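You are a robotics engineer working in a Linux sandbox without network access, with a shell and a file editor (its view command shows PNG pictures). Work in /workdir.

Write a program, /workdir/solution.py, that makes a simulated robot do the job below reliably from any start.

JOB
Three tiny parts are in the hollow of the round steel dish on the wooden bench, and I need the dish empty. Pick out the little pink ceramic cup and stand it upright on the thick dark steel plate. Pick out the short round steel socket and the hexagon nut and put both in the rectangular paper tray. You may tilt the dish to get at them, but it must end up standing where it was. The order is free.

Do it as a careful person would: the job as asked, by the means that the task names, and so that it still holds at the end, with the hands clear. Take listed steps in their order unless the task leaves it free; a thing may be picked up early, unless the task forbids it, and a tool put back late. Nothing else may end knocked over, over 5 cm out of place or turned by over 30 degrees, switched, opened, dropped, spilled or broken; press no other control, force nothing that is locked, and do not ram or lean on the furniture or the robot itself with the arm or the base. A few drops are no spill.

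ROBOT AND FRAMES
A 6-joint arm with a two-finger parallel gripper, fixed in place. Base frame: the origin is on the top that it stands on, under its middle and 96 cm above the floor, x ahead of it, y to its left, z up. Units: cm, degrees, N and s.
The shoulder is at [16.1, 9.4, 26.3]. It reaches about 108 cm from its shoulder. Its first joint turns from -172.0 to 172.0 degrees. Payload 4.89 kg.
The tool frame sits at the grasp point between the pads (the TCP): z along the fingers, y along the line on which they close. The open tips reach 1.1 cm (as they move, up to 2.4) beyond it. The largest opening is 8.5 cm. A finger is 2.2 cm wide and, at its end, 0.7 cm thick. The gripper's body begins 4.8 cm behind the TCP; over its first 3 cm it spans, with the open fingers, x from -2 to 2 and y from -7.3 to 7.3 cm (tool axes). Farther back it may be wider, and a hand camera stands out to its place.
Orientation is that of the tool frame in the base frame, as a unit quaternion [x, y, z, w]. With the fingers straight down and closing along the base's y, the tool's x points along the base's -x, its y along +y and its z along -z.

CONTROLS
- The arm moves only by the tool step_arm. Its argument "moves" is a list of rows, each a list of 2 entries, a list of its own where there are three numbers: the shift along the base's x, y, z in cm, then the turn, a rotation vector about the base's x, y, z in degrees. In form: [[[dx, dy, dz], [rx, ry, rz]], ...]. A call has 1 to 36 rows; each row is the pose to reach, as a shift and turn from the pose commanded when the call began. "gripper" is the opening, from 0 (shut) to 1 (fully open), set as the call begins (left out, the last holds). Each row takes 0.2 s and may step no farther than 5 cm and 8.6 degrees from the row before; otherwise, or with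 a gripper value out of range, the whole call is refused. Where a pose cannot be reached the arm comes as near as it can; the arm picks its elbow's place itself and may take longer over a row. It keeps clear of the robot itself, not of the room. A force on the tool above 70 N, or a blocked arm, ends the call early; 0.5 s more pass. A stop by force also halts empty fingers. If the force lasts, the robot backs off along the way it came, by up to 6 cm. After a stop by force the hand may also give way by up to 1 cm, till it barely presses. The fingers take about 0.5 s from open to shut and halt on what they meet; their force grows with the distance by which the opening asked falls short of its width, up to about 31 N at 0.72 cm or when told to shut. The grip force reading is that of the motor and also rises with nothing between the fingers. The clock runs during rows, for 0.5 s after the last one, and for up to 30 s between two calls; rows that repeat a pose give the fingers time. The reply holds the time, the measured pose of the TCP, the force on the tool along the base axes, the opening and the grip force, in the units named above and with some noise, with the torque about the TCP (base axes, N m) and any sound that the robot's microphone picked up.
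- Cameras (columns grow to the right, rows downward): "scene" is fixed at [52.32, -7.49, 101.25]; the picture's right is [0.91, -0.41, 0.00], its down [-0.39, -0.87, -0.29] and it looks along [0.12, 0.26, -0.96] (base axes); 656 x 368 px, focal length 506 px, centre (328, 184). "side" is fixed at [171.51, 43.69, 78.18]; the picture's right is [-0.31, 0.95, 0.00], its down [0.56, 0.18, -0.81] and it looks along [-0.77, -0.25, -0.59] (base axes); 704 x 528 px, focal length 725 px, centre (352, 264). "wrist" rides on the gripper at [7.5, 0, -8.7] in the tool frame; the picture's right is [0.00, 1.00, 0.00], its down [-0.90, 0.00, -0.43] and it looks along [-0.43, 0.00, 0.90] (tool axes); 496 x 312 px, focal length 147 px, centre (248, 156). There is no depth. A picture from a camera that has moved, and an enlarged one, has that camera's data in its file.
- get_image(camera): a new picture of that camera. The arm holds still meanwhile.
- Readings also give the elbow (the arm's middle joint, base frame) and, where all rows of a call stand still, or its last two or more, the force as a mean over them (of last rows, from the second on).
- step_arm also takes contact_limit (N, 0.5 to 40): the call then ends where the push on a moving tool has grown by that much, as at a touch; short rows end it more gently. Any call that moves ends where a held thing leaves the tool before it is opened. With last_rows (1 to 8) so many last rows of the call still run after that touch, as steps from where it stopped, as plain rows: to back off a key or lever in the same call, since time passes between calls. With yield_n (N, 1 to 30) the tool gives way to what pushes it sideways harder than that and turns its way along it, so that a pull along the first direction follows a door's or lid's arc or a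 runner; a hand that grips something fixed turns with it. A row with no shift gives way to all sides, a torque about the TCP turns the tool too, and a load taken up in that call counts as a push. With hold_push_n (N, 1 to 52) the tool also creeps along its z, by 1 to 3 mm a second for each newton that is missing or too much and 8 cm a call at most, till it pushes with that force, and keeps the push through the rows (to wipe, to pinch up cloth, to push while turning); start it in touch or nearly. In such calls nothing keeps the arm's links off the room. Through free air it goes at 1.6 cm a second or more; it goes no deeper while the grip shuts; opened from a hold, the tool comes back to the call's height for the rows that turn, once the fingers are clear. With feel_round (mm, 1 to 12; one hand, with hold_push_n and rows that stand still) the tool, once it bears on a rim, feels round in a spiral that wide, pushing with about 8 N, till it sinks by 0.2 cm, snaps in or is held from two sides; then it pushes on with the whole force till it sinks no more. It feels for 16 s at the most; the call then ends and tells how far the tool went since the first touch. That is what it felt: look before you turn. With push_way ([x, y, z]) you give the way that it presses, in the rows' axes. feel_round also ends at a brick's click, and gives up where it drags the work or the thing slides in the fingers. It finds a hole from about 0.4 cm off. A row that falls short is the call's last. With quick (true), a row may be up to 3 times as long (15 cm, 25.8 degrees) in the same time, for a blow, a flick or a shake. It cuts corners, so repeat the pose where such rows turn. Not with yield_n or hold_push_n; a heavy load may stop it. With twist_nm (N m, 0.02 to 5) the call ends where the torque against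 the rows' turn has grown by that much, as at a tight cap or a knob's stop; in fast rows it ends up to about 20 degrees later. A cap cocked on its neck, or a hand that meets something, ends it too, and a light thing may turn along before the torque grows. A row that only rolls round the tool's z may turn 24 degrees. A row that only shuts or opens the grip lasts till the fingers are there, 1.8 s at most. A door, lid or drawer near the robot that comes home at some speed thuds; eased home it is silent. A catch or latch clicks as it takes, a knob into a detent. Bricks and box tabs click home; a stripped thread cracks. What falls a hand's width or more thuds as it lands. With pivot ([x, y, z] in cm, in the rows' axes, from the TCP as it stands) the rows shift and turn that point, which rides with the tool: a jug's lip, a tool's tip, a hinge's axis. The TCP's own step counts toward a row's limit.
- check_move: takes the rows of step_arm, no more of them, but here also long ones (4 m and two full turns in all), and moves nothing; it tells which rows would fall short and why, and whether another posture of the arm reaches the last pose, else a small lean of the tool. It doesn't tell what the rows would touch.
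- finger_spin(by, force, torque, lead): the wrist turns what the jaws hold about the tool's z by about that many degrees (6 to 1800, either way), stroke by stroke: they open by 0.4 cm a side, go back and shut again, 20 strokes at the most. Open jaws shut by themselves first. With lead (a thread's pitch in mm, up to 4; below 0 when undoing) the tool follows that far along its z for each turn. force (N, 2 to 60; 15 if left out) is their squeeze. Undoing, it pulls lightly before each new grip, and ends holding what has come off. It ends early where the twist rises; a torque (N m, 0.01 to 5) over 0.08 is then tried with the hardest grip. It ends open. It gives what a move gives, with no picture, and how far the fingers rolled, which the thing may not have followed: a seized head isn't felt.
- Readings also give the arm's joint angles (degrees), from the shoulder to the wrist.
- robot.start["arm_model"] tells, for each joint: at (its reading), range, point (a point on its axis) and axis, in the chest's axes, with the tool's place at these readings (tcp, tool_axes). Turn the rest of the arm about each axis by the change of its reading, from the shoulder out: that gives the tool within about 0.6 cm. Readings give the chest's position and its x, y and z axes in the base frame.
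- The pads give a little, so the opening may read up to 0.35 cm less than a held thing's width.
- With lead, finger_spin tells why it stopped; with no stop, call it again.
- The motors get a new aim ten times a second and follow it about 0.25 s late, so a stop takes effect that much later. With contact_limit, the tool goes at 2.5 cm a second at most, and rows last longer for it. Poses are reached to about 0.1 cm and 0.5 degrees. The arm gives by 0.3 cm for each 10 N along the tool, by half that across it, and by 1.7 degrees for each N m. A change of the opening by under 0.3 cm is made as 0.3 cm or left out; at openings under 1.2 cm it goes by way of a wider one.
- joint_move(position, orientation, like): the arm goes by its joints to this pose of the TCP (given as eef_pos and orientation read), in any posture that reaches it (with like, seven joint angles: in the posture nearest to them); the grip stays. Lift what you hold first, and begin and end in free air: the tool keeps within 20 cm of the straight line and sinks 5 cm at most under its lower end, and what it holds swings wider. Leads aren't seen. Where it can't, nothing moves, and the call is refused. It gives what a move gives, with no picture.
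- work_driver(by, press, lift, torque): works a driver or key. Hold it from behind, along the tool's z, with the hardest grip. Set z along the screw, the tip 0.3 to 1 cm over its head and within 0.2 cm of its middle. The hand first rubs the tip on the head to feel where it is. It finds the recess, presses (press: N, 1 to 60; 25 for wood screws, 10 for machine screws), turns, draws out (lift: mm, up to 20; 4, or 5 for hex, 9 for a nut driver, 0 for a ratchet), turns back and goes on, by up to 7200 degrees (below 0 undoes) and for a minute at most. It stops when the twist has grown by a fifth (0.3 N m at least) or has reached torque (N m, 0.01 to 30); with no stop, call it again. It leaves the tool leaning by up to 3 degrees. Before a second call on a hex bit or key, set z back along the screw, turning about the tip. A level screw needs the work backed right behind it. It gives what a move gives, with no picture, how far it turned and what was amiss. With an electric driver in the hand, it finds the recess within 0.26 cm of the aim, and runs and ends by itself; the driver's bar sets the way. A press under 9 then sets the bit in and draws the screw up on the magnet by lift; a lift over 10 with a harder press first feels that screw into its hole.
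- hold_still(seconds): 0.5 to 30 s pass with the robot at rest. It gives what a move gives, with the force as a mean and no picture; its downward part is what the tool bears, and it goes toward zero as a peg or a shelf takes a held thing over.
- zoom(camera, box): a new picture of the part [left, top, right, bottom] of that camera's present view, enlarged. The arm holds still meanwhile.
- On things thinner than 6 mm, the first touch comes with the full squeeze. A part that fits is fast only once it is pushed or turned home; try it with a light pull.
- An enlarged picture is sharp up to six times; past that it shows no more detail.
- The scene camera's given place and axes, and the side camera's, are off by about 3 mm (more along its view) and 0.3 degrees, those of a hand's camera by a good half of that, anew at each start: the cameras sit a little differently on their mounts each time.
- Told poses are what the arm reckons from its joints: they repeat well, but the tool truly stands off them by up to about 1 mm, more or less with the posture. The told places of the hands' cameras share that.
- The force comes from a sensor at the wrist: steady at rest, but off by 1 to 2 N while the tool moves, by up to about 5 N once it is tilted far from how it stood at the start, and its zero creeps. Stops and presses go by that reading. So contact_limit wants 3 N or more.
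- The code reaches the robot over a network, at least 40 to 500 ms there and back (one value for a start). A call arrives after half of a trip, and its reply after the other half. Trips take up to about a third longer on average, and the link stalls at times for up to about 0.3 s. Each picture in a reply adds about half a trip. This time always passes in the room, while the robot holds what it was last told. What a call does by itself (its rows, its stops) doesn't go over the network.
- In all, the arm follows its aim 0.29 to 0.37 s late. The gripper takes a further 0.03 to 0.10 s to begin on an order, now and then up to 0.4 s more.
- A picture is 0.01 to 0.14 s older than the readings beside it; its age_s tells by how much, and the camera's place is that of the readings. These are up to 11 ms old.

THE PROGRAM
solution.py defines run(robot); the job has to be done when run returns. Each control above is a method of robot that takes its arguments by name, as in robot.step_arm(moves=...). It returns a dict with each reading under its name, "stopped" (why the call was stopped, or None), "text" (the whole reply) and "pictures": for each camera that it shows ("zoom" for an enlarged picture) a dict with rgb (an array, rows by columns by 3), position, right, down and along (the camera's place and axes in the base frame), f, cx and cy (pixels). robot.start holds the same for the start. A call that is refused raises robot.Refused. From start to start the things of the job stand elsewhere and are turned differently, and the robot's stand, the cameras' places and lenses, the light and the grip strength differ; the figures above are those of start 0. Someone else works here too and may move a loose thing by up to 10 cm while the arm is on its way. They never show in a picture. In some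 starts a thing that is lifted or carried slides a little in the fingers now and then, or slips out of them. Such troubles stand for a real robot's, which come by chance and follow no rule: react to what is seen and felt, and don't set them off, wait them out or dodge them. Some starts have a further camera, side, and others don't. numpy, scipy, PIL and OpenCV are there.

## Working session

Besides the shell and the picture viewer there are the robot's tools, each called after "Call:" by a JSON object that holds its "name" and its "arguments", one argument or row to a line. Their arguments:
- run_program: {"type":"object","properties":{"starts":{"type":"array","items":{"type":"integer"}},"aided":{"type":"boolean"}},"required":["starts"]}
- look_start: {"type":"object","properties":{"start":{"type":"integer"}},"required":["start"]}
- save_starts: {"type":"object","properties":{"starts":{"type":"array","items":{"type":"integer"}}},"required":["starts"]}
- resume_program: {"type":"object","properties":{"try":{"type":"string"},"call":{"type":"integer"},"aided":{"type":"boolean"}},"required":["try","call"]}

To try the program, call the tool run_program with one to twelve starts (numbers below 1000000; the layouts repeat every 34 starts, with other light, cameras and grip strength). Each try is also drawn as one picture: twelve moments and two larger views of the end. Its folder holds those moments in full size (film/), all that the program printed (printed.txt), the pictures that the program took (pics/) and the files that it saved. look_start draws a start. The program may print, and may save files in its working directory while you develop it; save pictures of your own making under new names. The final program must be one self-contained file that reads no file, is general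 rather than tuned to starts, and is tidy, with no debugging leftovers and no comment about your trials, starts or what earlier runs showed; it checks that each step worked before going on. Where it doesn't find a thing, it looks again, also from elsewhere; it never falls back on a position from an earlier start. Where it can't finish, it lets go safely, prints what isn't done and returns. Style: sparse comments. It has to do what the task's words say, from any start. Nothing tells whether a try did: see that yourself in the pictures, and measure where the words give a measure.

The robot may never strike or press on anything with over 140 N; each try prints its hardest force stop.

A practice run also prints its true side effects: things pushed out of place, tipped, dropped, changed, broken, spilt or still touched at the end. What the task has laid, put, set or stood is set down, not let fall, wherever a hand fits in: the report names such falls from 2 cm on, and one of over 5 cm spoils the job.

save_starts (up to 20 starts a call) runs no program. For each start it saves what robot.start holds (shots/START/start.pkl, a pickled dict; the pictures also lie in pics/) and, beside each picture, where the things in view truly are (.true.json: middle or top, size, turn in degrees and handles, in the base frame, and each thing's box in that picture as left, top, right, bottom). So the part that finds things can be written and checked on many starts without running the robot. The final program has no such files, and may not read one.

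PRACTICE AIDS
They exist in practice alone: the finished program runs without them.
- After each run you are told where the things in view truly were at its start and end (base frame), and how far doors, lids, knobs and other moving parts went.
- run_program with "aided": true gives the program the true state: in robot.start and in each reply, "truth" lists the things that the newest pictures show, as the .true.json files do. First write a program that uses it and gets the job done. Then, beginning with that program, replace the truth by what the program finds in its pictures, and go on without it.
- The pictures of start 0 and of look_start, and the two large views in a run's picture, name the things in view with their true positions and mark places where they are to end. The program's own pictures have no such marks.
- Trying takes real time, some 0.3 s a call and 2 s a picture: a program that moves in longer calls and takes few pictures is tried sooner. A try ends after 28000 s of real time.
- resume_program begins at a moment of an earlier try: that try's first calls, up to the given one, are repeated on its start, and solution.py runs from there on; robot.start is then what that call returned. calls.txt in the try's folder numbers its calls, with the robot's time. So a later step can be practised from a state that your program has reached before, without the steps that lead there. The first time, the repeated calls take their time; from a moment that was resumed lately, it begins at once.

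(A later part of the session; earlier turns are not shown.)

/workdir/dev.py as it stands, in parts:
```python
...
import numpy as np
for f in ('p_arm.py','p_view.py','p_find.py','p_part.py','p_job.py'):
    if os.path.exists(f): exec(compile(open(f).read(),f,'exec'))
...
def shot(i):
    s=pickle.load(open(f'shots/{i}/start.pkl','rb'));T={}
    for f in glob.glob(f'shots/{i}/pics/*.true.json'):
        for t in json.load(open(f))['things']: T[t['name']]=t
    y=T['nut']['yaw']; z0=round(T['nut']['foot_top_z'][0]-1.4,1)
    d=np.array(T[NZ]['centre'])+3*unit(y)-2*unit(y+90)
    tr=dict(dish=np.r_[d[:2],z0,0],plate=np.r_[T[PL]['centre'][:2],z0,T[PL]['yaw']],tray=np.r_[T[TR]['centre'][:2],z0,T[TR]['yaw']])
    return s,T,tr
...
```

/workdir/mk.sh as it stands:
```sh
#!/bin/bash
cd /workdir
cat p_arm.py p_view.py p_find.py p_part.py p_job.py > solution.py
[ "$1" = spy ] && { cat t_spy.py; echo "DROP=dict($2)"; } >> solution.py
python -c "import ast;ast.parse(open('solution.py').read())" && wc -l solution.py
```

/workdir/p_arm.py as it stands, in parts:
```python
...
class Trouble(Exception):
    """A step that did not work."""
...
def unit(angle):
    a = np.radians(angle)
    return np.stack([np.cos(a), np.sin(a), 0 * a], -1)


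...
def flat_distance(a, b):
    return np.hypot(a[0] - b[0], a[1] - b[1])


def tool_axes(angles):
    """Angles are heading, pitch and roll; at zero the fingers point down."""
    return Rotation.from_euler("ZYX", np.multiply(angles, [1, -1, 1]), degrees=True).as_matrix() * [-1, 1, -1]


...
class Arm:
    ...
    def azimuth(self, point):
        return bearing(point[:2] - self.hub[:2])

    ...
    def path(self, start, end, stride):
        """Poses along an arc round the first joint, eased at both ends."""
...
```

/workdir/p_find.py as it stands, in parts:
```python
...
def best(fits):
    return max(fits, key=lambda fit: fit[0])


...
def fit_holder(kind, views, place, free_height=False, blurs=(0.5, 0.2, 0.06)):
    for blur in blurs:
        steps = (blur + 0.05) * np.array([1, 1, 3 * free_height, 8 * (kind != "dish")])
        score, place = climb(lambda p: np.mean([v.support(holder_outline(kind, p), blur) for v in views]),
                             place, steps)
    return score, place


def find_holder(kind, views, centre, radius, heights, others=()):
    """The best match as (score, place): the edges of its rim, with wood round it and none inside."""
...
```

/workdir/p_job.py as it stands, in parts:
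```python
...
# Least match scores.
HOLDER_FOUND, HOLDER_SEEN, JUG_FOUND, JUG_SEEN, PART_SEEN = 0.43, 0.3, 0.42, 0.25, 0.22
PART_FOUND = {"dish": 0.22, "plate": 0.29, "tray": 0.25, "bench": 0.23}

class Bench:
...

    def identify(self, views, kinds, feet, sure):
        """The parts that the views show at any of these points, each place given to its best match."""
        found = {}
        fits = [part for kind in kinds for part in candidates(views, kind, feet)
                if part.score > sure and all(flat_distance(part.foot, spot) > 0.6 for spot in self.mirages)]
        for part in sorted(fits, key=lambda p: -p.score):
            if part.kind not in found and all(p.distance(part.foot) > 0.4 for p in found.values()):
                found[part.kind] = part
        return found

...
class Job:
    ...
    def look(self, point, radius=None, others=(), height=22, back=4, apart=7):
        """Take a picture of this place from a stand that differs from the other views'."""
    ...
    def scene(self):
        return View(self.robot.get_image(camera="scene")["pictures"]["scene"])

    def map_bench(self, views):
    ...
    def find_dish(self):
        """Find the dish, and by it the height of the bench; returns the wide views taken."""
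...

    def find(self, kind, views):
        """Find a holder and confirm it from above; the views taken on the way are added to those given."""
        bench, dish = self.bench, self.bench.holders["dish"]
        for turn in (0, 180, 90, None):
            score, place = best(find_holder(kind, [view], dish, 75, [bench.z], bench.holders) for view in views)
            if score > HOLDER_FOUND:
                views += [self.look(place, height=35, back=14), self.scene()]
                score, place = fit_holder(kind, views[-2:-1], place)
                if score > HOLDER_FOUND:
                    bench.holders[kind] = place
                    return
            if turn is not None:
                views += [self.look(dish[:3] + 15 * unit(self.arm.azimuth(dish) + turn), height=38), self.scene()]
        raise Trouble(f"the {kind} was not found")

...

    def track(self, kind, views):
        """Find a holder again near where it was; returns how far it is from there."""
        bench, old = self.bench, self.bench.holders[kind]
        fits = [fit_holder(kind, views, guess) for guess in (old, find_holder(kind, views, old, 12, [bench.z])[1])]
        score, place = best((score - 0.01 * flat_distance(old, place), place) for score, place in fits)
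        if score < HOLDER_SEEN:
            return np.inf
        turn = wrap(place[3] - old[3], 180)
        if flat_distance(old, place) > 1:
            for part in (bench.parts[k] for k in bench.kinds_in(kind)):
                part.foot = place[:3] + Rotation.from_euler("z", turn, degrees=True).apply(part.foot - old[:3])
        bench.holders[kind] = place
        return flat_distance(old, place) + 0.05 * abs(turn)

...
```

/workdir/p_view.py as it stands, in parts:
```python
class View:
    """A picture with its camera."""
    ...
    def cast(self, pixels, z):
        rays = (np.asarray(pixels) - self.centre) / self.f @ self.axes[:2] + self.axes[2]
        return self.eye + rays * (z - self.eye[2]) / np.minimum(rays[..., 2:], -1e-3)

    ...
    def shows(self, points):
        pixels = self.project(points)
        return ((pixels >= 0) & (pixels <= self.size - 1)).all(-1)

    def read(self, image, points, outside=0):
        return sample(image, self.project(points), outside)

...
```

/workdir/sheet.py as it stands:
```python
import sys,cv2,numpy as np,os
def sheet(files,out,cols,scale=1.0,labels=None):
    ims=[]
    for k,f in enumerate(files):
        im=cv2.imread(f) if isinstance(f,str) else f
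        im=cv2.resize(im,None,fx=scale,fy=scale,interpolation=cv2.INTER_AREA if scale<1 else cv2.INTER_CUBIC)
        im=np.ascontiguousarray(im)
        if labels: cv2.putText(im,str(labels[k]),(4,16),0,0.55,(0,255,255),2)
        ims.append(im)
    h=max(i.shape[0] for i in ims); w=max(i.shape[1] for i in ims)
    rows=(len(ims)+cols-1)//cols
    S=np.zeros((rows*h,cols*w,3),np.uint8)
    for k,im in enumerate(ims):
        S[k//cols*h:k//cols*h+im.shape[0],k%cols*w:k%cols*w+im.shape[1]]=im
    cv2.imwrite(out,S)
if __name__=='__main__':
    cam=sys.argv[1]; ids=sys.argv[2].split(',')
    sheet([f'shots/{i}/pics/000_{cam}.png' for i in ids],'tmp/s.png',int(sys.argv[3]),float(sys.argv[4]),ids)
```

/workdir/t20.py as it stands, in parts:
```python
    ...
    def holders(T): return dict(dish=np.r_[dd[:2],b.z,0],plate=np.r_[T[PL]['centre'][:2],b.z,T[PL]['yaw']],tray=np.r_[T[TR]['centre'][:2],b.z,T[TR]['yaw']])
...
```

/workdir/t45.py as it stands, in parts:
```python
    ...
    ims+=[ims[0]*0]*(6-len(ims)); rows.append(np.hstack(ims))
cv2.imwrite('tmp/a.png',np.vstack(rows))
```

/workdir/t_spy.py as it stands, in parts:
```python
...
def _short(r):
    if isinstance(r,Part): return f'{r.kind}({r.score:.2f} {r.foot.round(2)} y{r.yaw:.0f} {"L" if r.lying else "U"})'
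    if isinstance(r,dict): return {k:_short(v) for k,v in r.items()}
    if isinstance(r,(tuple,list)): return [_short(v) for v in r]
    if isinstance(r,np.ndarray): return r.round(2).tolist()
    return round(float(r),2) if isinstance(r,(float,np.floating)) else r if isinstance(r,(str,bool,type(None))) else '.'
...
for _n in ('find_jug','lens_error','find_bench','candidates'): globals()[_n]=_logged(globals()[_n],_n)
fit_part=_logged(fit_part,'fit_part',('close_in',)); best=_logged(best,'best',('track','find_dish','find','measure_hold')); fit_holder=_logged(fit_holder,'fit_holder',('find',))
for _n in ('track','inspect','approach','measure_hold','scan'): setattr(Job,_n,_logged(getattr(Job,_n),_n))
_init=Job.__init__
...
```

View /workdir/runs/028_start1072/film.png

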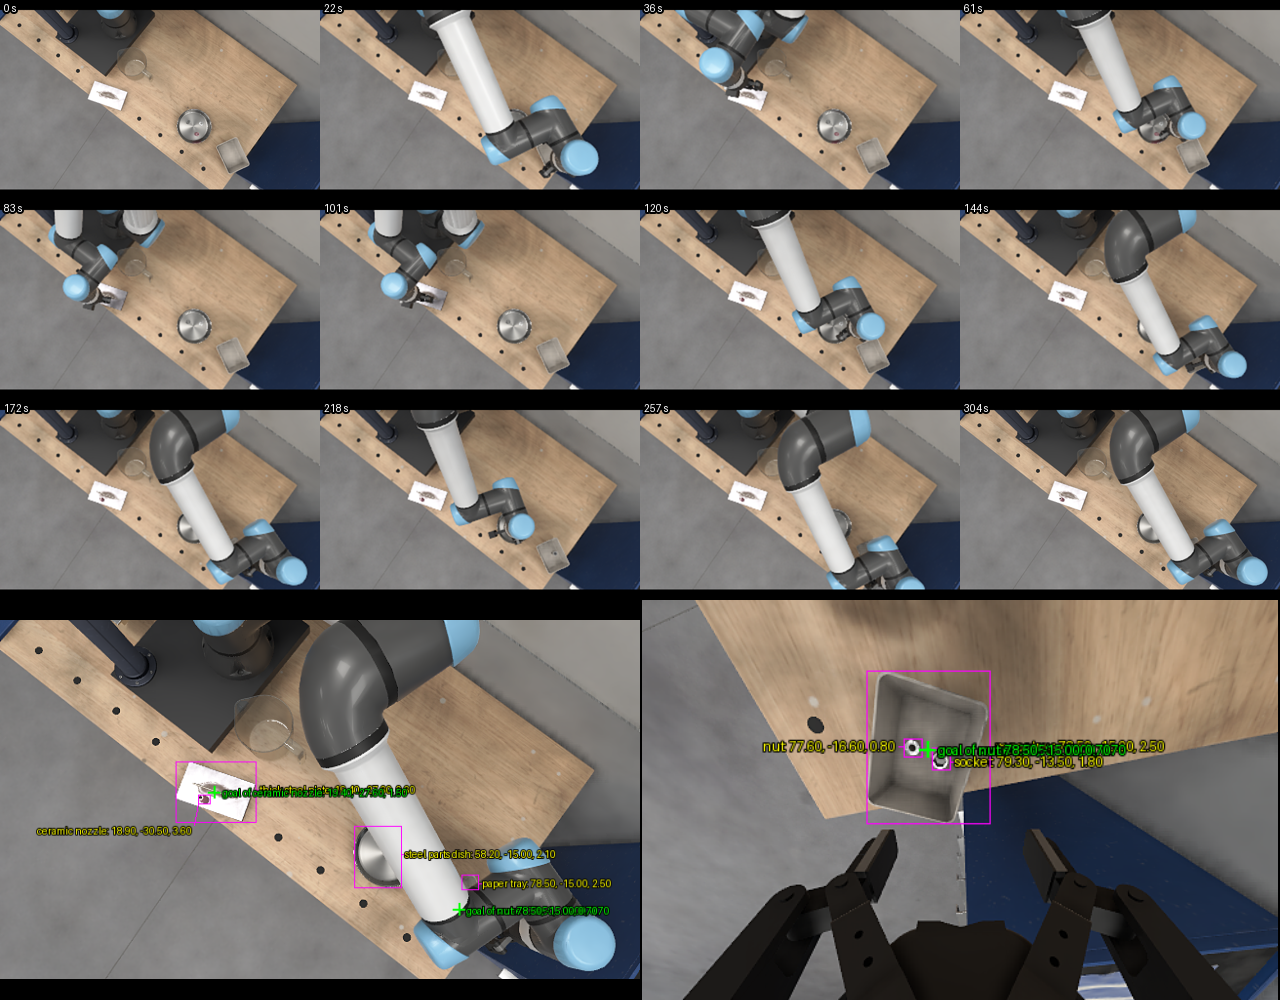

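View /workdir/runs/028_start1046/film.png

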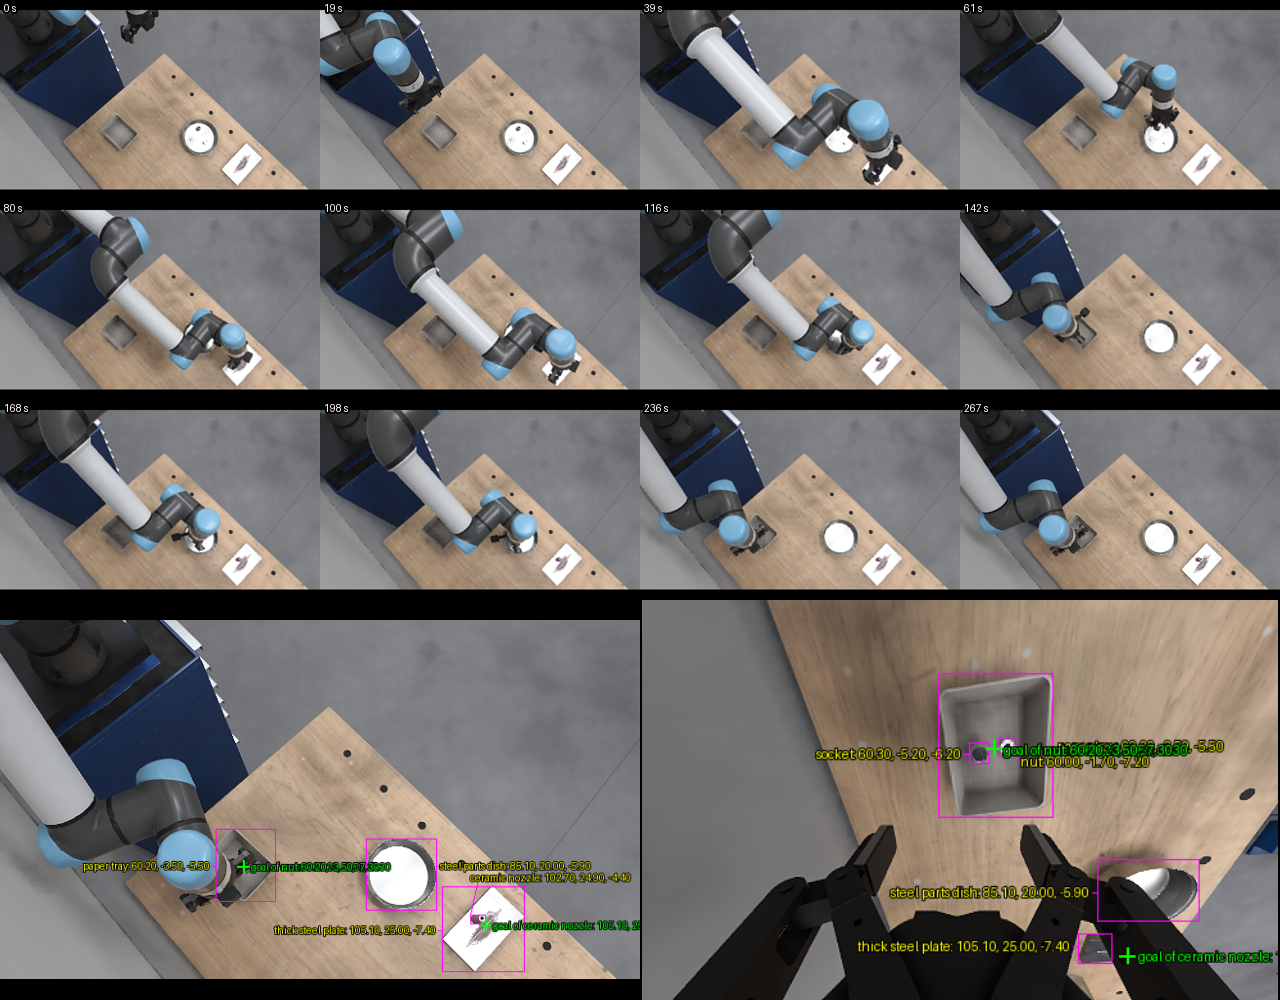

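Call:
{"name": "run_program", "arguments": {
  "starts": [1089,1090,1092,1093,1094,1095,1096,1097,1099,1100,1101,1102]
}}

```text
start 1089: the program ran to its end; ended at 231 s after 153 calls; force stops 0; side effects: none; picture: runs/029_start1089/film.png
truly, at the start (base frame, cm): ceramic nozzle middle [72.0, 25.7, -4.2], turned 0.0 degrees; thick steel plate middle [94.1, 5.3, -7.4], turned -163.0 degrees; socket middle [78.0, 23.7, -5.2], turned 0.0 degrees; paper tray middle [65.6, -2.4, -5.5], turned -128.0 degrees; nut middle [73.0, 20.7, -6.2], turned 0.0 degrees
truly, at the end (base frame, cm): ceramic nozzle middle [94.7, 2.8, -4.4], turned 32.0 degrees; thick steel plate middle [94.1, 5.3, -7.4], turned -163.0 degrees; socket middle [63.7, -1.6, -6.8], turned -129.0 degrees; paper tray middle [65.6, -2.4, -5.5], turned -128.0 degrees; nut middle [67.1, -3.6, -7.2], turned -98.0 degrees; steel parts dish middle [75.0, 23.7, -5.9], turned 0.0 degrees
The socket: it slipped from the fingers.
Done.

start 1090: the program ran to its end; ended at 255 s after 137 calls; force stops 0; side effects: none; picture: runs/029_start1090/film.png
truly, at the start (base frame, cm): ceramic nozzle middle [85.1, 17.0, -4.2], turned 0.0 degrees; thick steel plate middle [105.4, 12.6, -7.4], turned -93.0 degrees; socket middle [91.1, 15.0, -5.2], turned 0.0 degrees; paper tray middle [54.6, 18.4, -5.5], turned -139.0 degrees; nut middle [86.1, 12.0, -6.2], turned 0.0 degrees
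truly, at the end (base frame, cm): ceramic nozzle middle [102.8, 12.9, -4.4], turned 26.0 degrees; thick steel plate middle [105.4, 12.6, -7.4], turned -93.0 degrees; socket middle [55.8, 17.1, -6.2], turned -58.0 degrees; paper tray middle [54.6, 18.4, -5.5], turned -139.0 degrees; nut middle [53.3, 19.8, -7.2], turned -109.0 degrees; steel parts dish middle [88.1, 15.0, -5.9], turned 0.0 degrees; right fitting bench drawer middle [82.8, 9.6, -21.9], slid to 0.0 (shut 0.0, open 38.5)
truly, parts that move: right fitting bench drawer slides from 0 (shut) to 385 (open) mm: 0 at the start, 0 to 0 on the way, 0 at the end
Done.

start 1092: the program ran to its end; ended at 282 s after 150 calls; force stops 0; side effects: none; picture: runs/029_start1092/film.png
truly, at the start (base frame, cm): ceramic nozzle middle [72.0, 0.3, -4.2], turned 0.0 degrees; thick steel plate middle [109.6, 11.5, -7.4], turned 40.0 degrees; socket middle [78.0, -1.7, -5.2], turned 0.0 degrees; paper tray middle [49.0, -14.0, -5.5], turned 157.0 degrees; nut middle [73.0, -4.7, -6.2], turned 0.0 degrees; steel parts dish middle [75.0, -1.7, -5.9], turned 0.0 degrees
truly, at the end (base frame, cm): ceramic nozzle middle [105.7, 11.6, -4.4], turned 37.0 degrees; thick steel plate middle [109.6, 11.5, -7.4], turned 40.0 degrees; socket middle [49.7, -12.1, -6.2], turned -81.0 degrees; paper tray middle [49.0, -14.0, -5.5], turned 157.0 degrees; nut middle [48.2, -15.7, -7.2], turned 8.0 degrees; steel parts dish middle [75.0, -1.7, -5.9], turned 0.0 degrees
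truly, parts that move: right fitting bench drawer slides from 0 (shut) to 385 (open) mm: 0 at the start, 0 to 0 on the way, 0 at the end
The socket: it is not seen where it was.
Done.

start 1093: the program ran to its end; ended at 225 s after 149 calls; force stops 0; side effects: none; picture: runs/029_start1093/film.png
truly, at the start (base frame, cm): ceramic nozzle middle [77.0, 15.7, -4.2], turned 0.0 degrees; thick steel plate middle [100.6, 28.8, -7.4], turned -50.0 degrees; socket middle [83.0, 13.7, -5.2], turned 0.0 degrees; paper tray middle [68.9, -9.7, -5.5], turned 50.0 degrees; nut middle [78.0, 10.7, -6.2], turned 0.0 degrees; steel parts dish middle [80.0, 13.7, -5.9], turned 0.0 degrees
truly, at the end (base frame, cm): ceramic nozzle middle [98.6, 27.1, -4.4], turned 36.0 degrees; thick steel plate middle [100.6, 28.8, -7.4], turned -50.0 degrees; socket middle [68.6, -9.7, -6.2], turned 29.0 degrees; paper tray middle [69.0, -9.4, -5.5], turned 50.0 degrees; nut middle [70.5, -7.4, -7.2], turned -39.0 degrees; steel parts dish middle [80.0, 13.7, -5.9], turned 0.0 degrees; measuring jug middle [115.0, 9.3, -0.7], turned -180.0 degrees
The socket: it is not seen where it was.
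Done.

start 1094: the program ran to its end; ended at 221 s after 132 calls; force stops 0; side effects: none; picture: runs/029_start1094/film.png
truly, at the start (base frame, cm): ceramic nozzle middle [91.0, 12.0, -4.2], turned 0.0 degrees; thick steel plate middle [109.4, 7.7, -7.4], turned -92.0 degrees; socket middle [97.0, 10.0, -5.2], turned 0.0 degrees; paper tray middle [55.0, 0.9, -5.5], turned -98.0 degrees; nut middle [92.0, 7.0, -6.2], turned 0.0 degrees
truly, at the end (base frame, cm): ceramic nozzle middle [106.7, 7.8, -4.4], turned 35.0 degrees; thick steel plate middle [109.4, 7.7, -7.4], turned -92.0 degrees; socket middle [53.0, 1.0, -6.2], turned -18.0 degrees; paper tray middle [55.0, 0.9, -5.5], turned -97.0 degrees; nut middle [56.7, 0.6, -7.2], turned -68.0 degrees; right fitting bench drawer middle [82.8, 4.6, -21.9], slid to 0.0 (shut 0.0, open 38.5); steel parts dish middle [94.0, 10.0, -5.9], turned 0.0 degrees
truly, parts that move: right fitting bench drawer slides from 0 (shut) to 385 (open) mm: 0 at the start, 0 to 0 on the way, 0 at the end; left fitting bench drawer slides from 0 (shut) to 385 (open) mm: 0 at the start, 0 to 0 on the way, 0 at the end
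Done.

start 1095: the program ran to its end; ended at 209 s after 135 calls; force stops 0; side effects: none; picture: runs/029_start1095/film.png
truly, at the start (base frame, cm): ceramic nozzle middle [77.0, 4.6, -4.2], turned 0.0 degrees; thick steel plate middle [89.5, 21.7, -7.4], turned 170.0 degrees; socket middle [83.0, 2.6, -5.2], turned 0.0 degrees; paper tray middle [57.4, -1.5, -5.5], turned -37.0 degrees; nut middle [78.0, -0.4, -6.2], turned 0.0 degrees; steel parts dish middle [80.0, 2.6, -5.9], turned 0.0 degrees
truly, at the end (base frame, cm): ceramic nozzle middle [89.9, 24.1, -4.4], turned 47.0 degrees; thick steel plate middle [89.5, 21.7, -7.4], turned 170.0 degrees; socket middle [56.1, -2.8, -6.2], turned 64.0 degrees; paper tray middle [57.4, -1.5, -5.5], turned -37.0 degrees; nut middle [58.3, 0.0, -7.2], turned -7.0 degrees; steel parts dish middle [80.0, 2.6, -5.9], turned 0.0 degrees
Done.

start 1096: the program ran to its end; ended at 279 s after 174 calls; force stops 0; side effects: none; picture: runs/029_start1096/film.png
truly, at the start (base frame, cm): ceramic nozzle middle [72.0, 17.0, -4.2], turned 0.0 degrees; thick steel plate middle [100.5, 27.0, -7.4], turned 141.0 degrees; socket middle [78.0, 15.0, -5.2], turned 0.0 degrees; paper tray middle [51.0, 7.3, -5.5], turned -98.0 degrees; nut middle [73.0, 12.0, -6.2], turned 0.0 degrees
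truly, at the end (base frame, cm): ceramic nozzle middle [96.7, 26.8, -4.4], turned 48.0 degrees; thick steel plate middle [100.5, 27.0, -7.4], turned 141.0 degrees; socket middle [49.1, 7.4, -6.2], turned 3.0 degrees; paper tray middle [51.0, 7.3, -5.5], turned -98.0 degrees; nut middle [52.7, 7.0, -7.2], turned -67.0 degrees; steel parts dish middle [75.0, 15.0, -5.9], turned 0.0 degrees; right fitting bench drawer middle [82.8, 14.6, -21.9], slid to 0.0 (shut 0.0, open 38.5)
truly, parts that move: right fitting bench drawer slides from 0 (shut) to 385 (open) mm: 0 at the start, 0 to 0 on the way, 0 at the end
The socket: it slid in the fingers.
The nut: it slipped from the fingers.
Done.

start 1097: the program ran to its end; ended at 220 s after 132 calls; force stops 0; side effects: none; picture: runs/029_start1097/film.png
truly, at the start (base frame, cm): ceramic nozzle middle [82.3, 12.0, -4.2], turned 0.0 degrees; thick steel plate middle [109.5, 18.1, -7.4], turned -177.0 degrees; socket middle [88.3, 10.0, -5.2], turned 0.0 degrees; paper tray middle [47.9, -5.2, -5.5], turned 126.0 degrees; nut middle [83.3, 7.0, -6.2], turned 0.0 degrees
truly, at the end (base frame, cm): ceramic nozzle middle [105.2, 15.3, -4.4], turned 39.0 degrees; thick steel plate middle [109.5, 18.1, -7.4], turned -177.0 degrees; socket middle [49.3, -4.1, -6.2], turned 26.0 degrees; paper tray middle [47.9, -5.2, -5.5], turned 126.0 degrees; nut middle [46.3, -6.2, -7.2], turned -24.0 degrees; steel parts dish middle [85.3, 10.0, -5.9], turned 0.0 degrees
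Done.

start 1099: the program ran to its end; ended at 261 s after 140 calls; force stops 0; side effects: none; picture: runs/029_start1099/film.png
truly, at the start (base frame, cm): ceramic nozzle middle [85.7, 22.0, -4.2], turned 0.0 degrees; thick steel plate middle [102.6, 22.9, -7.4], turned 94.0 degrees; socket middle [91.7, 20.0, -5.2], turned 0.0 degrees; paper tray middle [57.3, 5.5, -5.5], turned 166.0 degrees; nut middle [86.7, 17.0, -6.2], turned 0.0 degrees; steel parts dish middle [88.7, 20.0, -5.9], turned 0.0 degrees
truly, at the end (base frame, cm): ceramic nozzle middle [100.2, 22.8, -4.4], turned 33.0 degrees; thick steel plate middle [102.6, 22.9, -7.4], turned 94.0 degrees; socket middle [57.7, 7.3, -6.2], turned 64.0 degrees; paper tray middle [57.3, 5.5, -5.5], turned 166.0 degrees; nut middle [56.7, 3.7, -7.2], turned 16.0 degrees; steel parts dish middle [88.7, 20.0, -5.9], turned 0.0 degrees
Done.

start 1100: the program ran to its end; ended at 290 s after 205 calls; force stops 0; side effects: none; picture: runs/029_start1100/film.png
truly, at the start (base frame, cm): ceramic nozzle middle [42.9, -11.8, 3.8], turned -45.0 degrees; thick steel plate middle [60.2, -20.1, 0.6], turned -144.0 degrees; socket middle [45.8, -17.4, 2.8], turned -45.0 degrees; paper tray middle [29.3, -25.0, 2.5], turned 20.0 degrees; nut middle [40.1, -16.0, 1.8], turned -45.0 degrees; measuring jug middle [65.3, -43.2, 7.3], turned 135.0 degrees; bench grinder plug middle [45.1, -78.0, 22.0], turned 135.0 degrees; steel parts dish middle [43.6, -15.3, 2.1], turned -45.0 degrees; bench grinder cord middle [55.6, -79.4, 4.0]
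truly, at the end (base frame, cm): ceramic nozzle middle [61.6, -22.3, 3.6], turned 13.0 degrees; thick steel plate middle [60.2, -20.1, 0.6], turned -144.0 degrees; socket middle [28.4, -23.2, 1.8], turned -87.0 degrees; paper tray middle [29.3, -25.0, 2.5], turned 20.0 degrees; nut middle [29.8, -26.6, 0.8], turned 22.0 degrees; steel parts dish middle [43.6, -15.3, 2.1], turned -45.0 degrees; right fitting bench drawer middle [33.5, -12.8, -13.9], slid to 0.0 (shut 0.0, open 38.5); measuring jug middle [65.3, -43.2, 7.3], turned 135.0 degrees
truly, parts that move: right fitting bench drawer slides from 0 (shut) to 385 (open) mm: 0 at the start, 0 to 0 on the way, 0 at the end; left fitting bench drawer slides from 0 (shut) to 385 (open) mm: 0 at the start, 0 to 0 on the way, 0 at the end
The nut: it slipped from the fingers.
The nut: it is not seen where it was.
Done.

start 1101: the program ran to its end; ended at 224 s after 132 calls; force stops 0; side effects: none; picture: runs/029_start1101/film.png
truly, at the start (base frame, cm): ceramic nozzle middle [78.6, 22.0, -4.2], turned 0.0 degrees; thick steel plate middle [96.0, 27.6, -7.4], turned 99.0 degrees; socket middle [84.6, 20.0, -5.2], turned 0.0 degrees; paper tray middle [55.2, 12.1, -5.5], turned 121.0 degrees; nut middle [79.6, 17.0, -6.2], turned 0.0 degrees
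truly, at the end (base frame, cm): ceramic nozzle middle [93.4, 27.0, -4.4], turned 48.0 degrees; thick steel plate middle [96.0, 27.6, -7.4], turned 99.0 degrees; socket middle [56.6, 12.6, -6.2], turned 14.0 degrees; paper tray middle [55.2, 12.1, -5.5], turned 121.0 degrees; nut middle [53.6, 11.2, -7.2], turned -28.0 degrees; steel parts dish middle [81.6, 20.0, -5.9], turned 0.0 degrees
Done.

start 1102: the program ran to its end; ended at 40 s after 22 calls; force stops 0; side effects: none; picture: runs/029_start1102/film.png
truly, at the start (base frame, cm): ceramic nozzle middle [22.0, -26.4, 3.8], turned -90.0 degrees; thick steel plate middle [31.2, -50.4, 0.6], turned 67.0 degrees; socket middle [20.0, -32.4, 2.8], turned -90.0 degrees; paper tray middle [31.8, 1.1, 2.5], turned -180.0 degrees; nut middle [17.0, -27.4, 1.8], turned -90.0 degrees
truly, at the end (base frame, cm): ceramic nozzle middle [22.0, -26.4, 3.8], turned -90.0 degrees; thick steel plate middle [31.2, -50.4, 0.6], turned 67.0 degrees; socket middle [20.0, -32.4, 2.8], turned -90.0 degrees; paper tray middle [31.8, 1.1, 2.5], turned -180.0 degrees; nut middle [17.0, -27.4, 1.8], turned -90.0 degrees; steel parts dish middle [20.0, -29.4, 2.1], turned -90.0 degrees
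Stopped: the tray was not found.
Not in place: cup, socket, nut.
```

```bash
cd /workdir; ls runs/029_start1102/pics | grep png; cat runs/029_start1102/calls.txt | cut -c1-120; python - <<'E'
import glob,cv2,numpy as np
F=sorted(glob.glob('runs/029_start1102/pics/*.png'))
ims=[]
for f in F:
    im=cv2.imread(f); s=min(480/im.shape[1],300/im.shape[0]); im=cv2.resize(im,None,fx=s,fy=s,interpolation=cv2.INTER_AREA); o=np.zeros((300,480,3),np.uint8); o[:im.shape[0],:im.shape[1]]=im
    cv2.putText(o,f.split('/')[-1],(3,14),0,.5,(0,255,255),1); ims.append(o)
ims+=[ims[0]*0]*(-len(ims)%4)
cv2.imwrite('tmp/a.png',np.vstack([np.hstack(ims[k:k+4]) for k in range(0,len(ims),4)]))
E
```

```text
000_scene.png
000_side.png
000_wrist.png
005_wrist.png
008_zoom.png
011_zoom.png
016_wrist.png
017_scene.png
021_wrist.png
022_scene.png
026_wrist.png
027_scene.png
1 2.8 s step_arm
2 3.3 s check_move
3 7.2 s step_arm
4 7.4 s get_image
5 8.1 s check_move
6 9.6 s step_arm
7 9.8 s zoom
8 10.5 s check_move
9 12.1 s step_arm
10 12.4 s zoom
11 16.0 s check_move
12 18.3 s step_arm
13 18.5 s get_image
14 18.9 s get_image
15 24.4 s check_move
16 27.7 s step_arm
17 27.9 s get_image
18 28.2 s get_image
19 36.1 s check_move
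20 39.2 s step_arm
21 39.4 s get_image
22 39.8 s get_image
```

View /workdir/tmp/a.png

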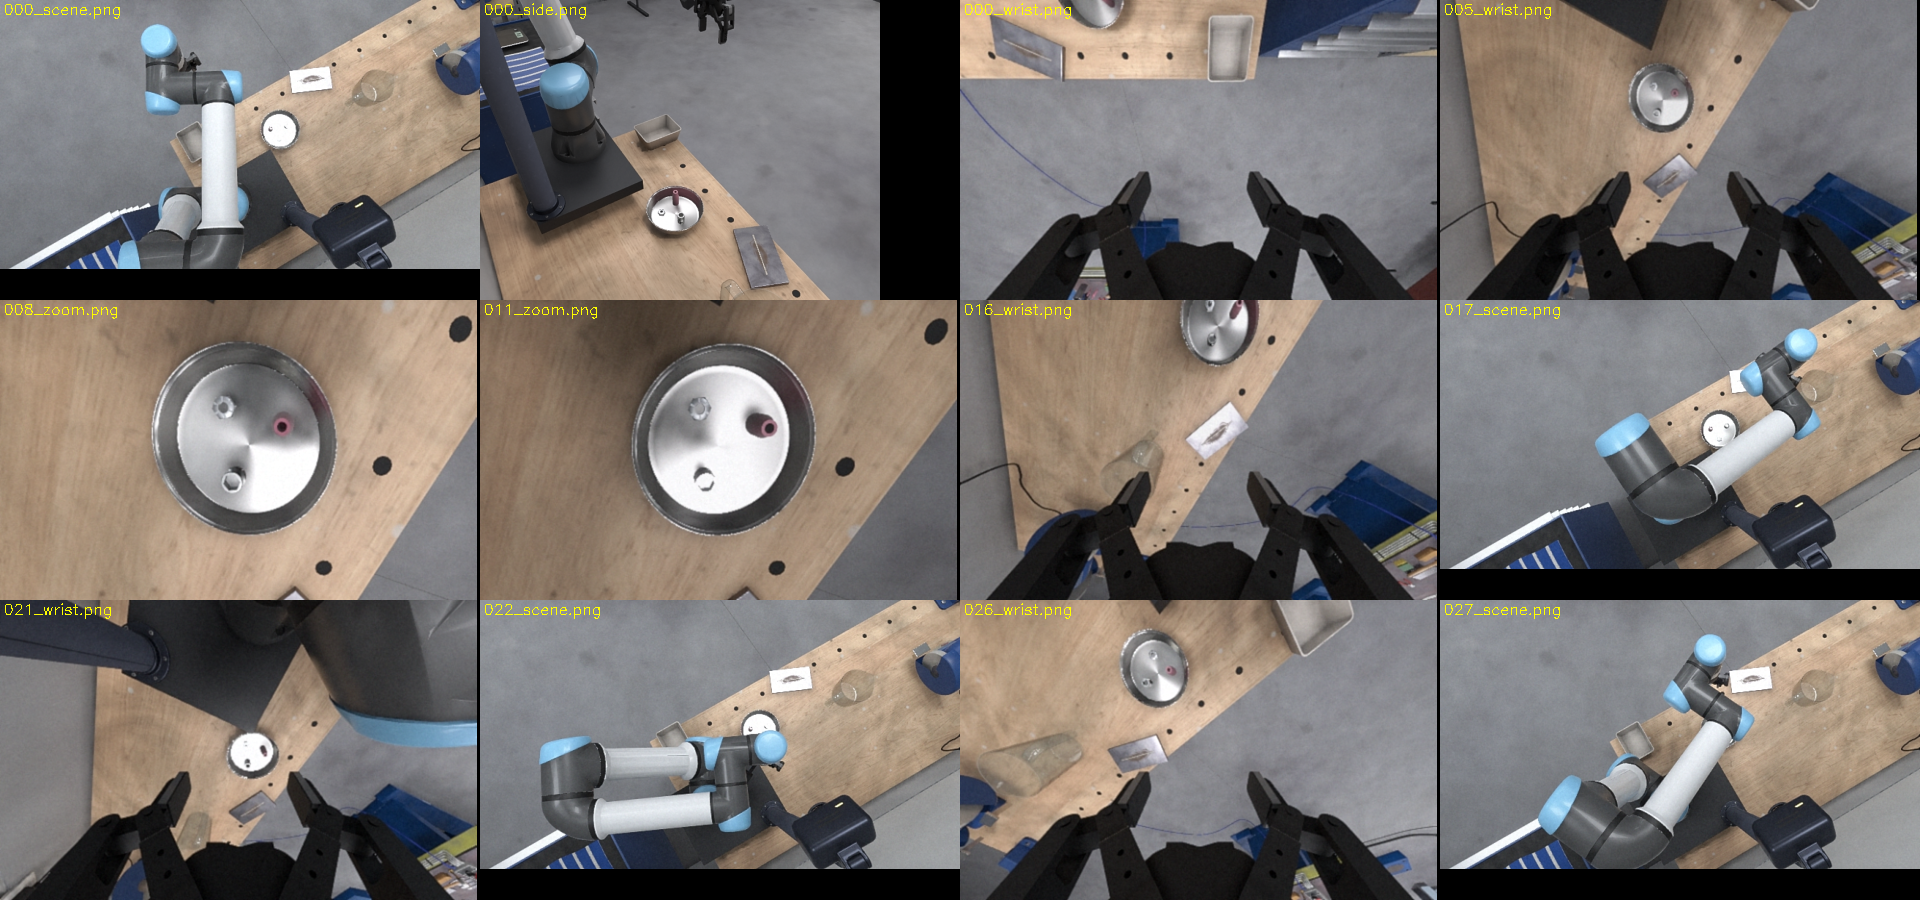

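```bash
cd /workdir && cat > t51.py <<'E'
exec(open('dev.py').read())
def load(f):
    j=json.load(open(f[:-4]+'.json')); j['rgb']=np.array(Image.open(f).convert('RGB')); return j
print({k:v for k,v in load('runs/029_start1102/pics/000_side.png').items() if k!='rgb'})
dish=np.array([20,-29.4,.1,0])
for f in sorted(glob.glob('runs/029_start1102/pics/*.png')):
    if 'zoom' in f: continue
    v=View(load(f)); s,p=find_holder('tray',[v],dish,75,[.1],dict(dish=dish)); s2,p2=fit_holder('tray',[v],np.array([31.8,1.1,.1,0])); print(f[-14:],round(s,2),p.round(1),'| edges at the true place',round(s2,2),p2.round(1))
E
OMP_NUM_THREADS=1 python t51.py; ls shots | wc -l; ls shots | tr '\n' ' '
```

```text
{'position': [-9.84, -81.06, 78.3], 'right': [0.8508, -0.5255, 0.0], 'down': [-0.3521, -0.5701, -0.7423], 'along': [0.3901, 0.6315, -0.6701], 'f': 634.0, 'cx': 352.0, 'cy': 264.0, 'age_s': 0.118}
/000_scene.png 0.38 [ 30.2 -51.5   0.1  67.1] | edges at the true place 0.44 [31.8  0.6  0.1  0.1]
s/000_side.png 0.51 [32.   0.7  0.1  0.2] | edges at the true place 0.72 [32.   0.7  0.1  0.1]
/000_wrist.png 0.53 [31.8  1.1  0.1  0.1] | edges at the true place 0.67 [31.8  1.3  0.1 -0. ]
/005_wrist.png 0.31 [ 31.3 -47.5   0.1  67.2] | edges at the true place 0.05 [32.   0.4  0.1  1.5]
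/016_wrist.png 0.33 [ 31.3 -49.2   0.1  67. ] | edges at the true place 0.0 [31.8  1.1  0.1  0. ]
/017_scene.png 0.39 [26.7 -3.6  0.1  7.2] | edges at the true place 0.31 [25.8  1.5  0.1  4.7]
/021_wrist.png 0.34 [ 28.7 -47.2   0.1  64.9] | edges at the true place 0.19 [ 34.5   3.7   0.1 -24.1]
/022_scene.png 0.36 [ 30.9 -51.8   0.1  66.4] | edges at the true place 0.33 [31.9  0.5  0.1  2. ]
/026_wrist.png 0.34 [ 31.2 -48.4   0.1  67.1] | edges at the true place 0.37 [31.6  0.6  0.1  0.8]
/027_scene.png 0.4 [31.8  0.1  0.1  0.3] | edges at the true place 0.54 [31.8  0.1  0.1  0.3]
118
0 1 10 100 102 103 104 105 106 107 108 109 11 110 111 112 113 114 115 116 117 118 119 12 120 121 122 123 124 125 126 127 128 13 130 131 132 133 134 136 137 138 139 14 140 141 142 143 144 145 146 147 148 149 15 150 151 152 153 154 155 156 157 158 159 16 160 161 162 164 165 166 167 17 18 180 182 184 188 19 193 199 2 20 200 21 214 216 218 22 222 227 23 233 24 25 26 28 29 3 30 31 32 34 35 36 37 38 39 4 44 48 5 52 6 7 8 9 
```

```bash
cd /workdir && cat > t52.py <<'E'
from dev import *
from multiprocessing import Pool
def job(i):
    s,T,tr=shot(i); V={k:View(p) for k,p in s['pictures'].items()}; o={}; d=tr['dish']
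    c=V['scene'].cast(V['scene'].centre,0)
    for n,v in V.items():
        sc,p=find_holder('dish',[v],c,75,range(-20,13,4)); o['dish',n]=(sc,flat_distance(p,d)<6 and abs(p[2]-d[2])<6,p)
        for kind in ('tray','plate'):
            sc,p=find_holder(kind,[v],d,75,[d[2]+.1],dict(dish=d)); o[kind,n]=(sc,flat_distance(p,tr[kind])<3,p)
    return i,o
if __name__=='__main__':
    R=Pool(2).map(job,sorted(map(int,os.listdir('shots'))),1); pickle.dump(R,open('tmp/nom.pkl','wb'))
    for kind in ('dish','tray','plate'):
        for n in ('scene','wrist','side'):
            A=[(round(o[kind,n][0],2),o[kind,n][1],i) for i,o in R if (kind,n) in o]
            t=sorted(a for a in A if a[1]); f=sorted(a for a in A if not a[1])
            print(kind,n,len(t),'true',np.percentile([a[0] for a in t] or [0],[0,10,50]).round(2),len(f),'false',[(float(a[0]),a[2]) for a in f[-5:]])
        B=sorted((round(float(max(v[0]*(1 if v[1] else 0) for k,v in o.items() if k[0]==kind)),2),i) for i,o in R); print('  weakest best-true',B[:12])
E
time OMP_NUM_THREADS=1 timeout 575 python t52.py
```

```text
real	9m35.012s
user	0m0.469s
sys	0m0.089s
```

```bash
cd /workdir && pkill -f t52.py; time OMP_NUM_THREADS=1 timeout 100 python - <<'E'
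from t52 import *
t=time.time(); print(job(0)); print(time.time()-t)
E
OMP_NUM_THREADS=1 nohup python t52.py > tmp/t52.out 2>&1 &
```

```text
(0, {('dish', 'scene'): (np.float64(0.6795522607222891), np.True_, array([82.1099117 , 19.11042728, -6.06857599,  0.        ])), ('tray', 'scene'): (np.float64(0.6995877947381514), np.True_, array([ 54.18175907,  12.36854385,  -7.9       , 145.23642922])), ('plate', 'scene'): (np.float64(0.7890770597153542), np.True_, array([99.17106285, 20.74657006, -7.9       , 65.93679202])), ('dish', 'wrist'): (np.float64(0.1914684025480302), np.False_, array([ 56.18284059,  16.10926493, -12.26568711,   0.        ])), ('tray', 'wrist'): (np.float64(0.46874383155964333), np.True_, array([52.3588897 , 12.0719786 , -7.9       , 54.06301681])), ('plate', 'wrist'): (np.float64(0.2708177866656092), np.False_, array([ 65.85225978,  39.40983107,  -7.9       , 174.72929543])), ('dish', 'side'): (np.float64(0.5916536399596349), np.True_, array([85.33410075, 20.55142367, -6.08751939,  0.        ])), ('tray', 'side'): (np.float64(0.5745925497631866), np.True_, array([ 55.20609894,  13.24149518,  -7.9       , 143.38874714])), ('plate', 'side'): (np.float64(0.7677150648589989), np.True_, array([99.90475303, 21.04466741, -7.9       , 65.82875325]))})
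13.924264669418335
real	0m14.640s
user	0m14.318s
sys	0m0.433s
```

```bash
cd /workdir && cat > t53.py <<'E'
from dev import *
from multiprocessing import Pool
def job(d):
    L=pickle.load(open(d+'/log.pkl','rb')); o=[]
    if not L or DI not in L[-1]['truth']: return o
    for e in L:
        if e['tag'].endswith('survey/find/look') and 'wrist' in e['pics']:
            v=View(e['pics']['wrist']); v.eye+=tool_axes(e['pose'][3:])@e['err']; T={**L[-1]['truth'],**e['truth']}; z=e['z']
            P={k:np.r_[T[n]['centre'][:2],z,T[n]['yaw']] for k,n in (('tray',TR),('plate',PL),('dish',DI))}
            def off(p): x,y,zz=(p[:3]-v.eye)@tool_axes(e['pose'][3:]); return np.hypot(x/zz+.18,y/zz)
            kind=min(('tray','plate'),key=lambda k:off(P[k])); rival='tray' if kind=='plate' else 'plate'
            a=find_holder(kind,[v],P[kind],6,[z],dict(dish=P['dish'])); b=find_holder(rival,[v],P[kind],6,[z],dict(dish=P['dish']))
            c=[find_holder(k,[v],P['dish'],6,[z])[0] for k in ('tray','plate')] if v.shows(P['dish'][:3]) else [0,0]
            o.append((kind,a[0],fit_holder(kind,[v],a[1])[0],b[0],fit_holder(rival,[v],b[1])[0],*c,d[5:]))
    return o
if __name__=='__main__':
    D=[d for d in sorted(glob.glob('runs/02[3-7]*')) if os.path.exists(d+'/log.pkl')]
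    o=sum(Pool(2).map(job,D,1),[])
    for kind in ('tray','plate'):
        A=np.array([x[1:7] for x in o if x[0]==kind]); print(kind,len(A),'cols: own find, own edges, rival find, rival edges, tray/plate at dish'); print(np.percentile(A,[0,5,50,95,100],axis=0).round(2)); print('min margin',(A[:,0]-A[:,2]).min().round(2))
E
sleep 570; cat tmp/t52.out
```

```text
(no output)
```

```bash
cd /workdir && while pgrep -f t52.py >/dev/null; do sleep 5; done; cat tmp/t52.out
```

```text
dish scene 118 true [0.6  0.63 0.67] 0 false []
dish wrist 68 true [0.24 0.32 0.52] 50 false [(0.27, 162), (0.28, 130), (0.29, 145), (0.32, 32), (0.32, 151)]
dish side 118 true [0.46 0.52 0.58] 0 false []
  weakest best-true [(0.6, 152), (0.61, 164), (0.62, 30), (0.62, 39), (0.62, 105), (0.62, 109), (0.63, 11), (0.63, 21), (0.63, 103), (0.63, 121), (0.63, 130), (0.63, 132)]
tray scene 118 true [0.47 0.55 0.68] 0 false []
tray wrist 96 true [0.29 0.41 0.62] 22 false [(0.36, 143), (0.38, 109), (0.38, 131), (0.38, 193), (0.4, 123)]
tray side 116 true [0.43 0.52 0.66] 2 false [(0.41, 7), (0.43, 160)]
  weakest best-true [(0.5, 154), (0.53, 184), (0.53, 218), (0.57, 48), (0.59, 14), (0.61, 52), (0.61, 111), (0.62, 7), (0.62, 122), (0.62, 140), (0.62, 222), (0.63, 112)]
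plate scene 117 true [0.53 0.7  0.76] 1 false [(0.29, 125)]
plate wrist 59 true [0.23 0.44 0.66] 59 false [(0.37, 142), (0.41, 157), (0.42, 34), (0.42, 126), (0.46, 167)]
plate side 118 true [0.6  0.72 0.76] 0 false []
  weakest best-true [(0.69, 120), (0.7, 157), (0.7, 188), (0.71, 123), (0.72, 12), (0.72, 107), (0.73, 18), (0.73, 52), (0.73, 125), (0.73, 132), (0.74, 5), (0.74, 14)]
```

```bash
cd /workdir && time OMP_NUM_THREADS=1 timeout 560 python t53.py; python - <<'E'
import pickle
R=pickle.load(open('/workdir/tmp/nom.pkl','rb'))
print([(i,{k:(round(float(v[0]),2),v[2].round().tolist()) for k,v in o.items() if k[0]=='plate'}) for i,o in R if i in (125,167)])
E
```

```text
tray 60 cols: own find, own edges, rival find, rival edges, tray/plate at dish
[[0.36 0.57 0.22 0.3  0.15 0.15]
 [0.52 0.62 0.24 0.33 0.19 0.16]
 [0.69 0.73 0.32 0.39 0.29 0.23]
 [0.74 0.78 0.39 0.48 0.39 0.27]
 [0.74 0.78 0.43 0.51 0.43 0.41]]
min margin 0.14
plate 60 cols: own find, own edges, rival find, rival edges, tray/plate at dish
[[0.58 0.65 0.25 0.29 0.   0.  ]
 [0.66 0.71 0.26 0.31 0.   0.  ]
 [0.73 0.74 0.32 0.38 0.21 0.16]
 [0.77 0.78 0.36 0.43 0.27 0.24]
 [0.78 0.78 0.41 0.47 0.29 0.51]]
min margin 0.26
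[(125, {('plate', 'scene'): (0.29, [30.0, 11.0, 0.0, 119.0]), ('plate', 'wrist'): (0.73, [46.0, -37.0, 0.0, 29.0]), ('plate', 'side'): (0.72, [46.0, -37.0, 0.0, 29.0])}), (167, {('plate', 'scene'): (0.78, [96.0, 23.0, -8.0, 107.0]), ('plate', 'wrist'): (0.46, [36.0, -8.0, -8.0, 90.0]), ('plate', 'side'): (0.74, [96.0, 23.0, -8.0, 107.0])})]
real	1m5.569s
user	2m5.331s
sys	0m2.379s
```

```bash
cd /workdir && python - <<'E'
def rep(f,a,b):
    s=open(f).read(); assert s.count(a)==1,(f,a); open(f,'w').write(s.replace(a,b))
s=open('p_job.py').read()
old=s[s.index('    def find(self, kind, views):'):s.index('    def track(self')]
new='''    def find(self, kind, views, hints=()):
        """Find the tray or the plate and confirm it from above; the views taken are added to those given."""
        bench, dish = self.bench, self.bench.holders["dish"]
        # Places round the dish rank with weak matches, so the search goes there when the pictures offer nothing.
        leads = [(0.37, dish[:3] + 18 * unit(self.arm.azimuth(dish) + turn)) for turn in (90, 270, 0, 180)]
        fresh, visited, stands = [*views, *hints], [], []
        for _ in range(10):
            leads += [find_holder(kind, [view], dish, 60, [bench.z], bench.holders) for view in fresh]
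            _, lead = best((score - 0.15 * sum(flat_distance(p, v) < 5 for v in visited), p) for score, p in leads)
            visited.append(lead)
            fresh = []
            with suppress(Unreachable):
                stands.append(self.look(lead, others=stands, height=35, back=14))
                fresh = [stands[-1], self.scene()]
                views += fresh
                if (place := bench.confirm(kind, stands[-1], lead)) is not None:
                    bench.holders[kind] = place
                    return
        raise Trouble(f"the {kind} was not found")

    def survey(self):
        views = self.find_dish()
        hints = [View(picture) for camera, picture in self.robot.start["pictures"].items() if camera != "scene"]
        for kind in ("tray", "plate"):
            self.map_bench(views)
            self.find(kind, views, hints)
        score, jug = self.map_bench(views)
        if score < JUG_FOUND:
            with suppress(Unreachable):
                self.map_bench(views + [self.look(jug, height=38, back=8)])

'''
rep('p_job.py',old,new)
rep('p_job.py','''    def identify(self, views, kinds, feet, sure):''','''    def confirm(self, kind, view, near):
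        """The place of the tray or the plate if this view shows it there, and not the other one; else None."""
        fits = {k: find_holder(k, [view], near, 8, [self.z], self.holders) for k in ("tray", "plate")}
        match, place = fits.pop(kind)
        edges, place = fit_holder(kind, [view], place)
        return place if edges > HOLDER_SURE and match > best(fits.values())[0] + 0.07 else None

    def identify(self, views, kinds, feet, sure):''')
rep('p_job.py','''HOLDER_FOUND, HOLDER_SEEN, JUG_FOUND, JUG_SEEN, PART_SEEN = 0.43, 0.3, 0.42, 0.25, 0.22
''','''HOLDER_SURE, HOLDER_FOUND, HOLDER_SEEN = 0.5, 0.43, 0.3
JUG_FOUND, JUG_SEEN, PART_SEEN = 0.42, 0.25, 0.22
''')
E
sed -i "s/for _n in ('track','inspect'/Bench.confirm=_logged(Bench.confirm,'confirm')\nfor _n in ('track','inspect'/; s/_logged(fit_holder,'fit_holder',('find',))/_logged(fit_holder,'fit_holder',('confirm',))/" t_spy.py
grep -n "HOLDER_FOUND" p_job.py; sed -n '/^def find_holder/,/return best/p' p_find.py | head -3; awk 'length>120{print FILENAME":"FNR": "length}' p_job.py
```

```text
7:HOLDER_SURE, HOLDER_FOUND, HOLDER_SEEN = 0.5, 0.43, 0.3
288:            if score > HOLDER_FOUND:
298:                if score > HOLDER_FOUND:
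def find_holder(kind, views, centre, radius, heights, others=()):
    """The best match as (score, place): the edges of its rim, with wood round it and none inside."""
    patch, guesses = grid(np.zeros(3), 10.4, 0.4), []
```

```bash
cd /workdir && cat >> t_spy.py <<'E'
_find=Job.find
def _find2(self,kind,views,hints=()):
    if not DROP.get('blind'): return _find(self,kind,views,hints)
    def blank():
        p=dict(self.robot.start['pictures']['scene']); p['rgb']=p['rgb']*0+120; v=View(p); v.blank=1; return v
    self.scene=blank; tmp=[]
    try: _find(self,kind,tmp)
    finally: del self.scene; views+=[v for v in tmp if not hasattr(v,'blank')]; print(kind,'looks',len(tmp)//2,_short(self.bench.holders.get(kind)))
Job.find=_find2
E
./mk.sh spy "blind=1"
```

```text
1318 solution.py
```

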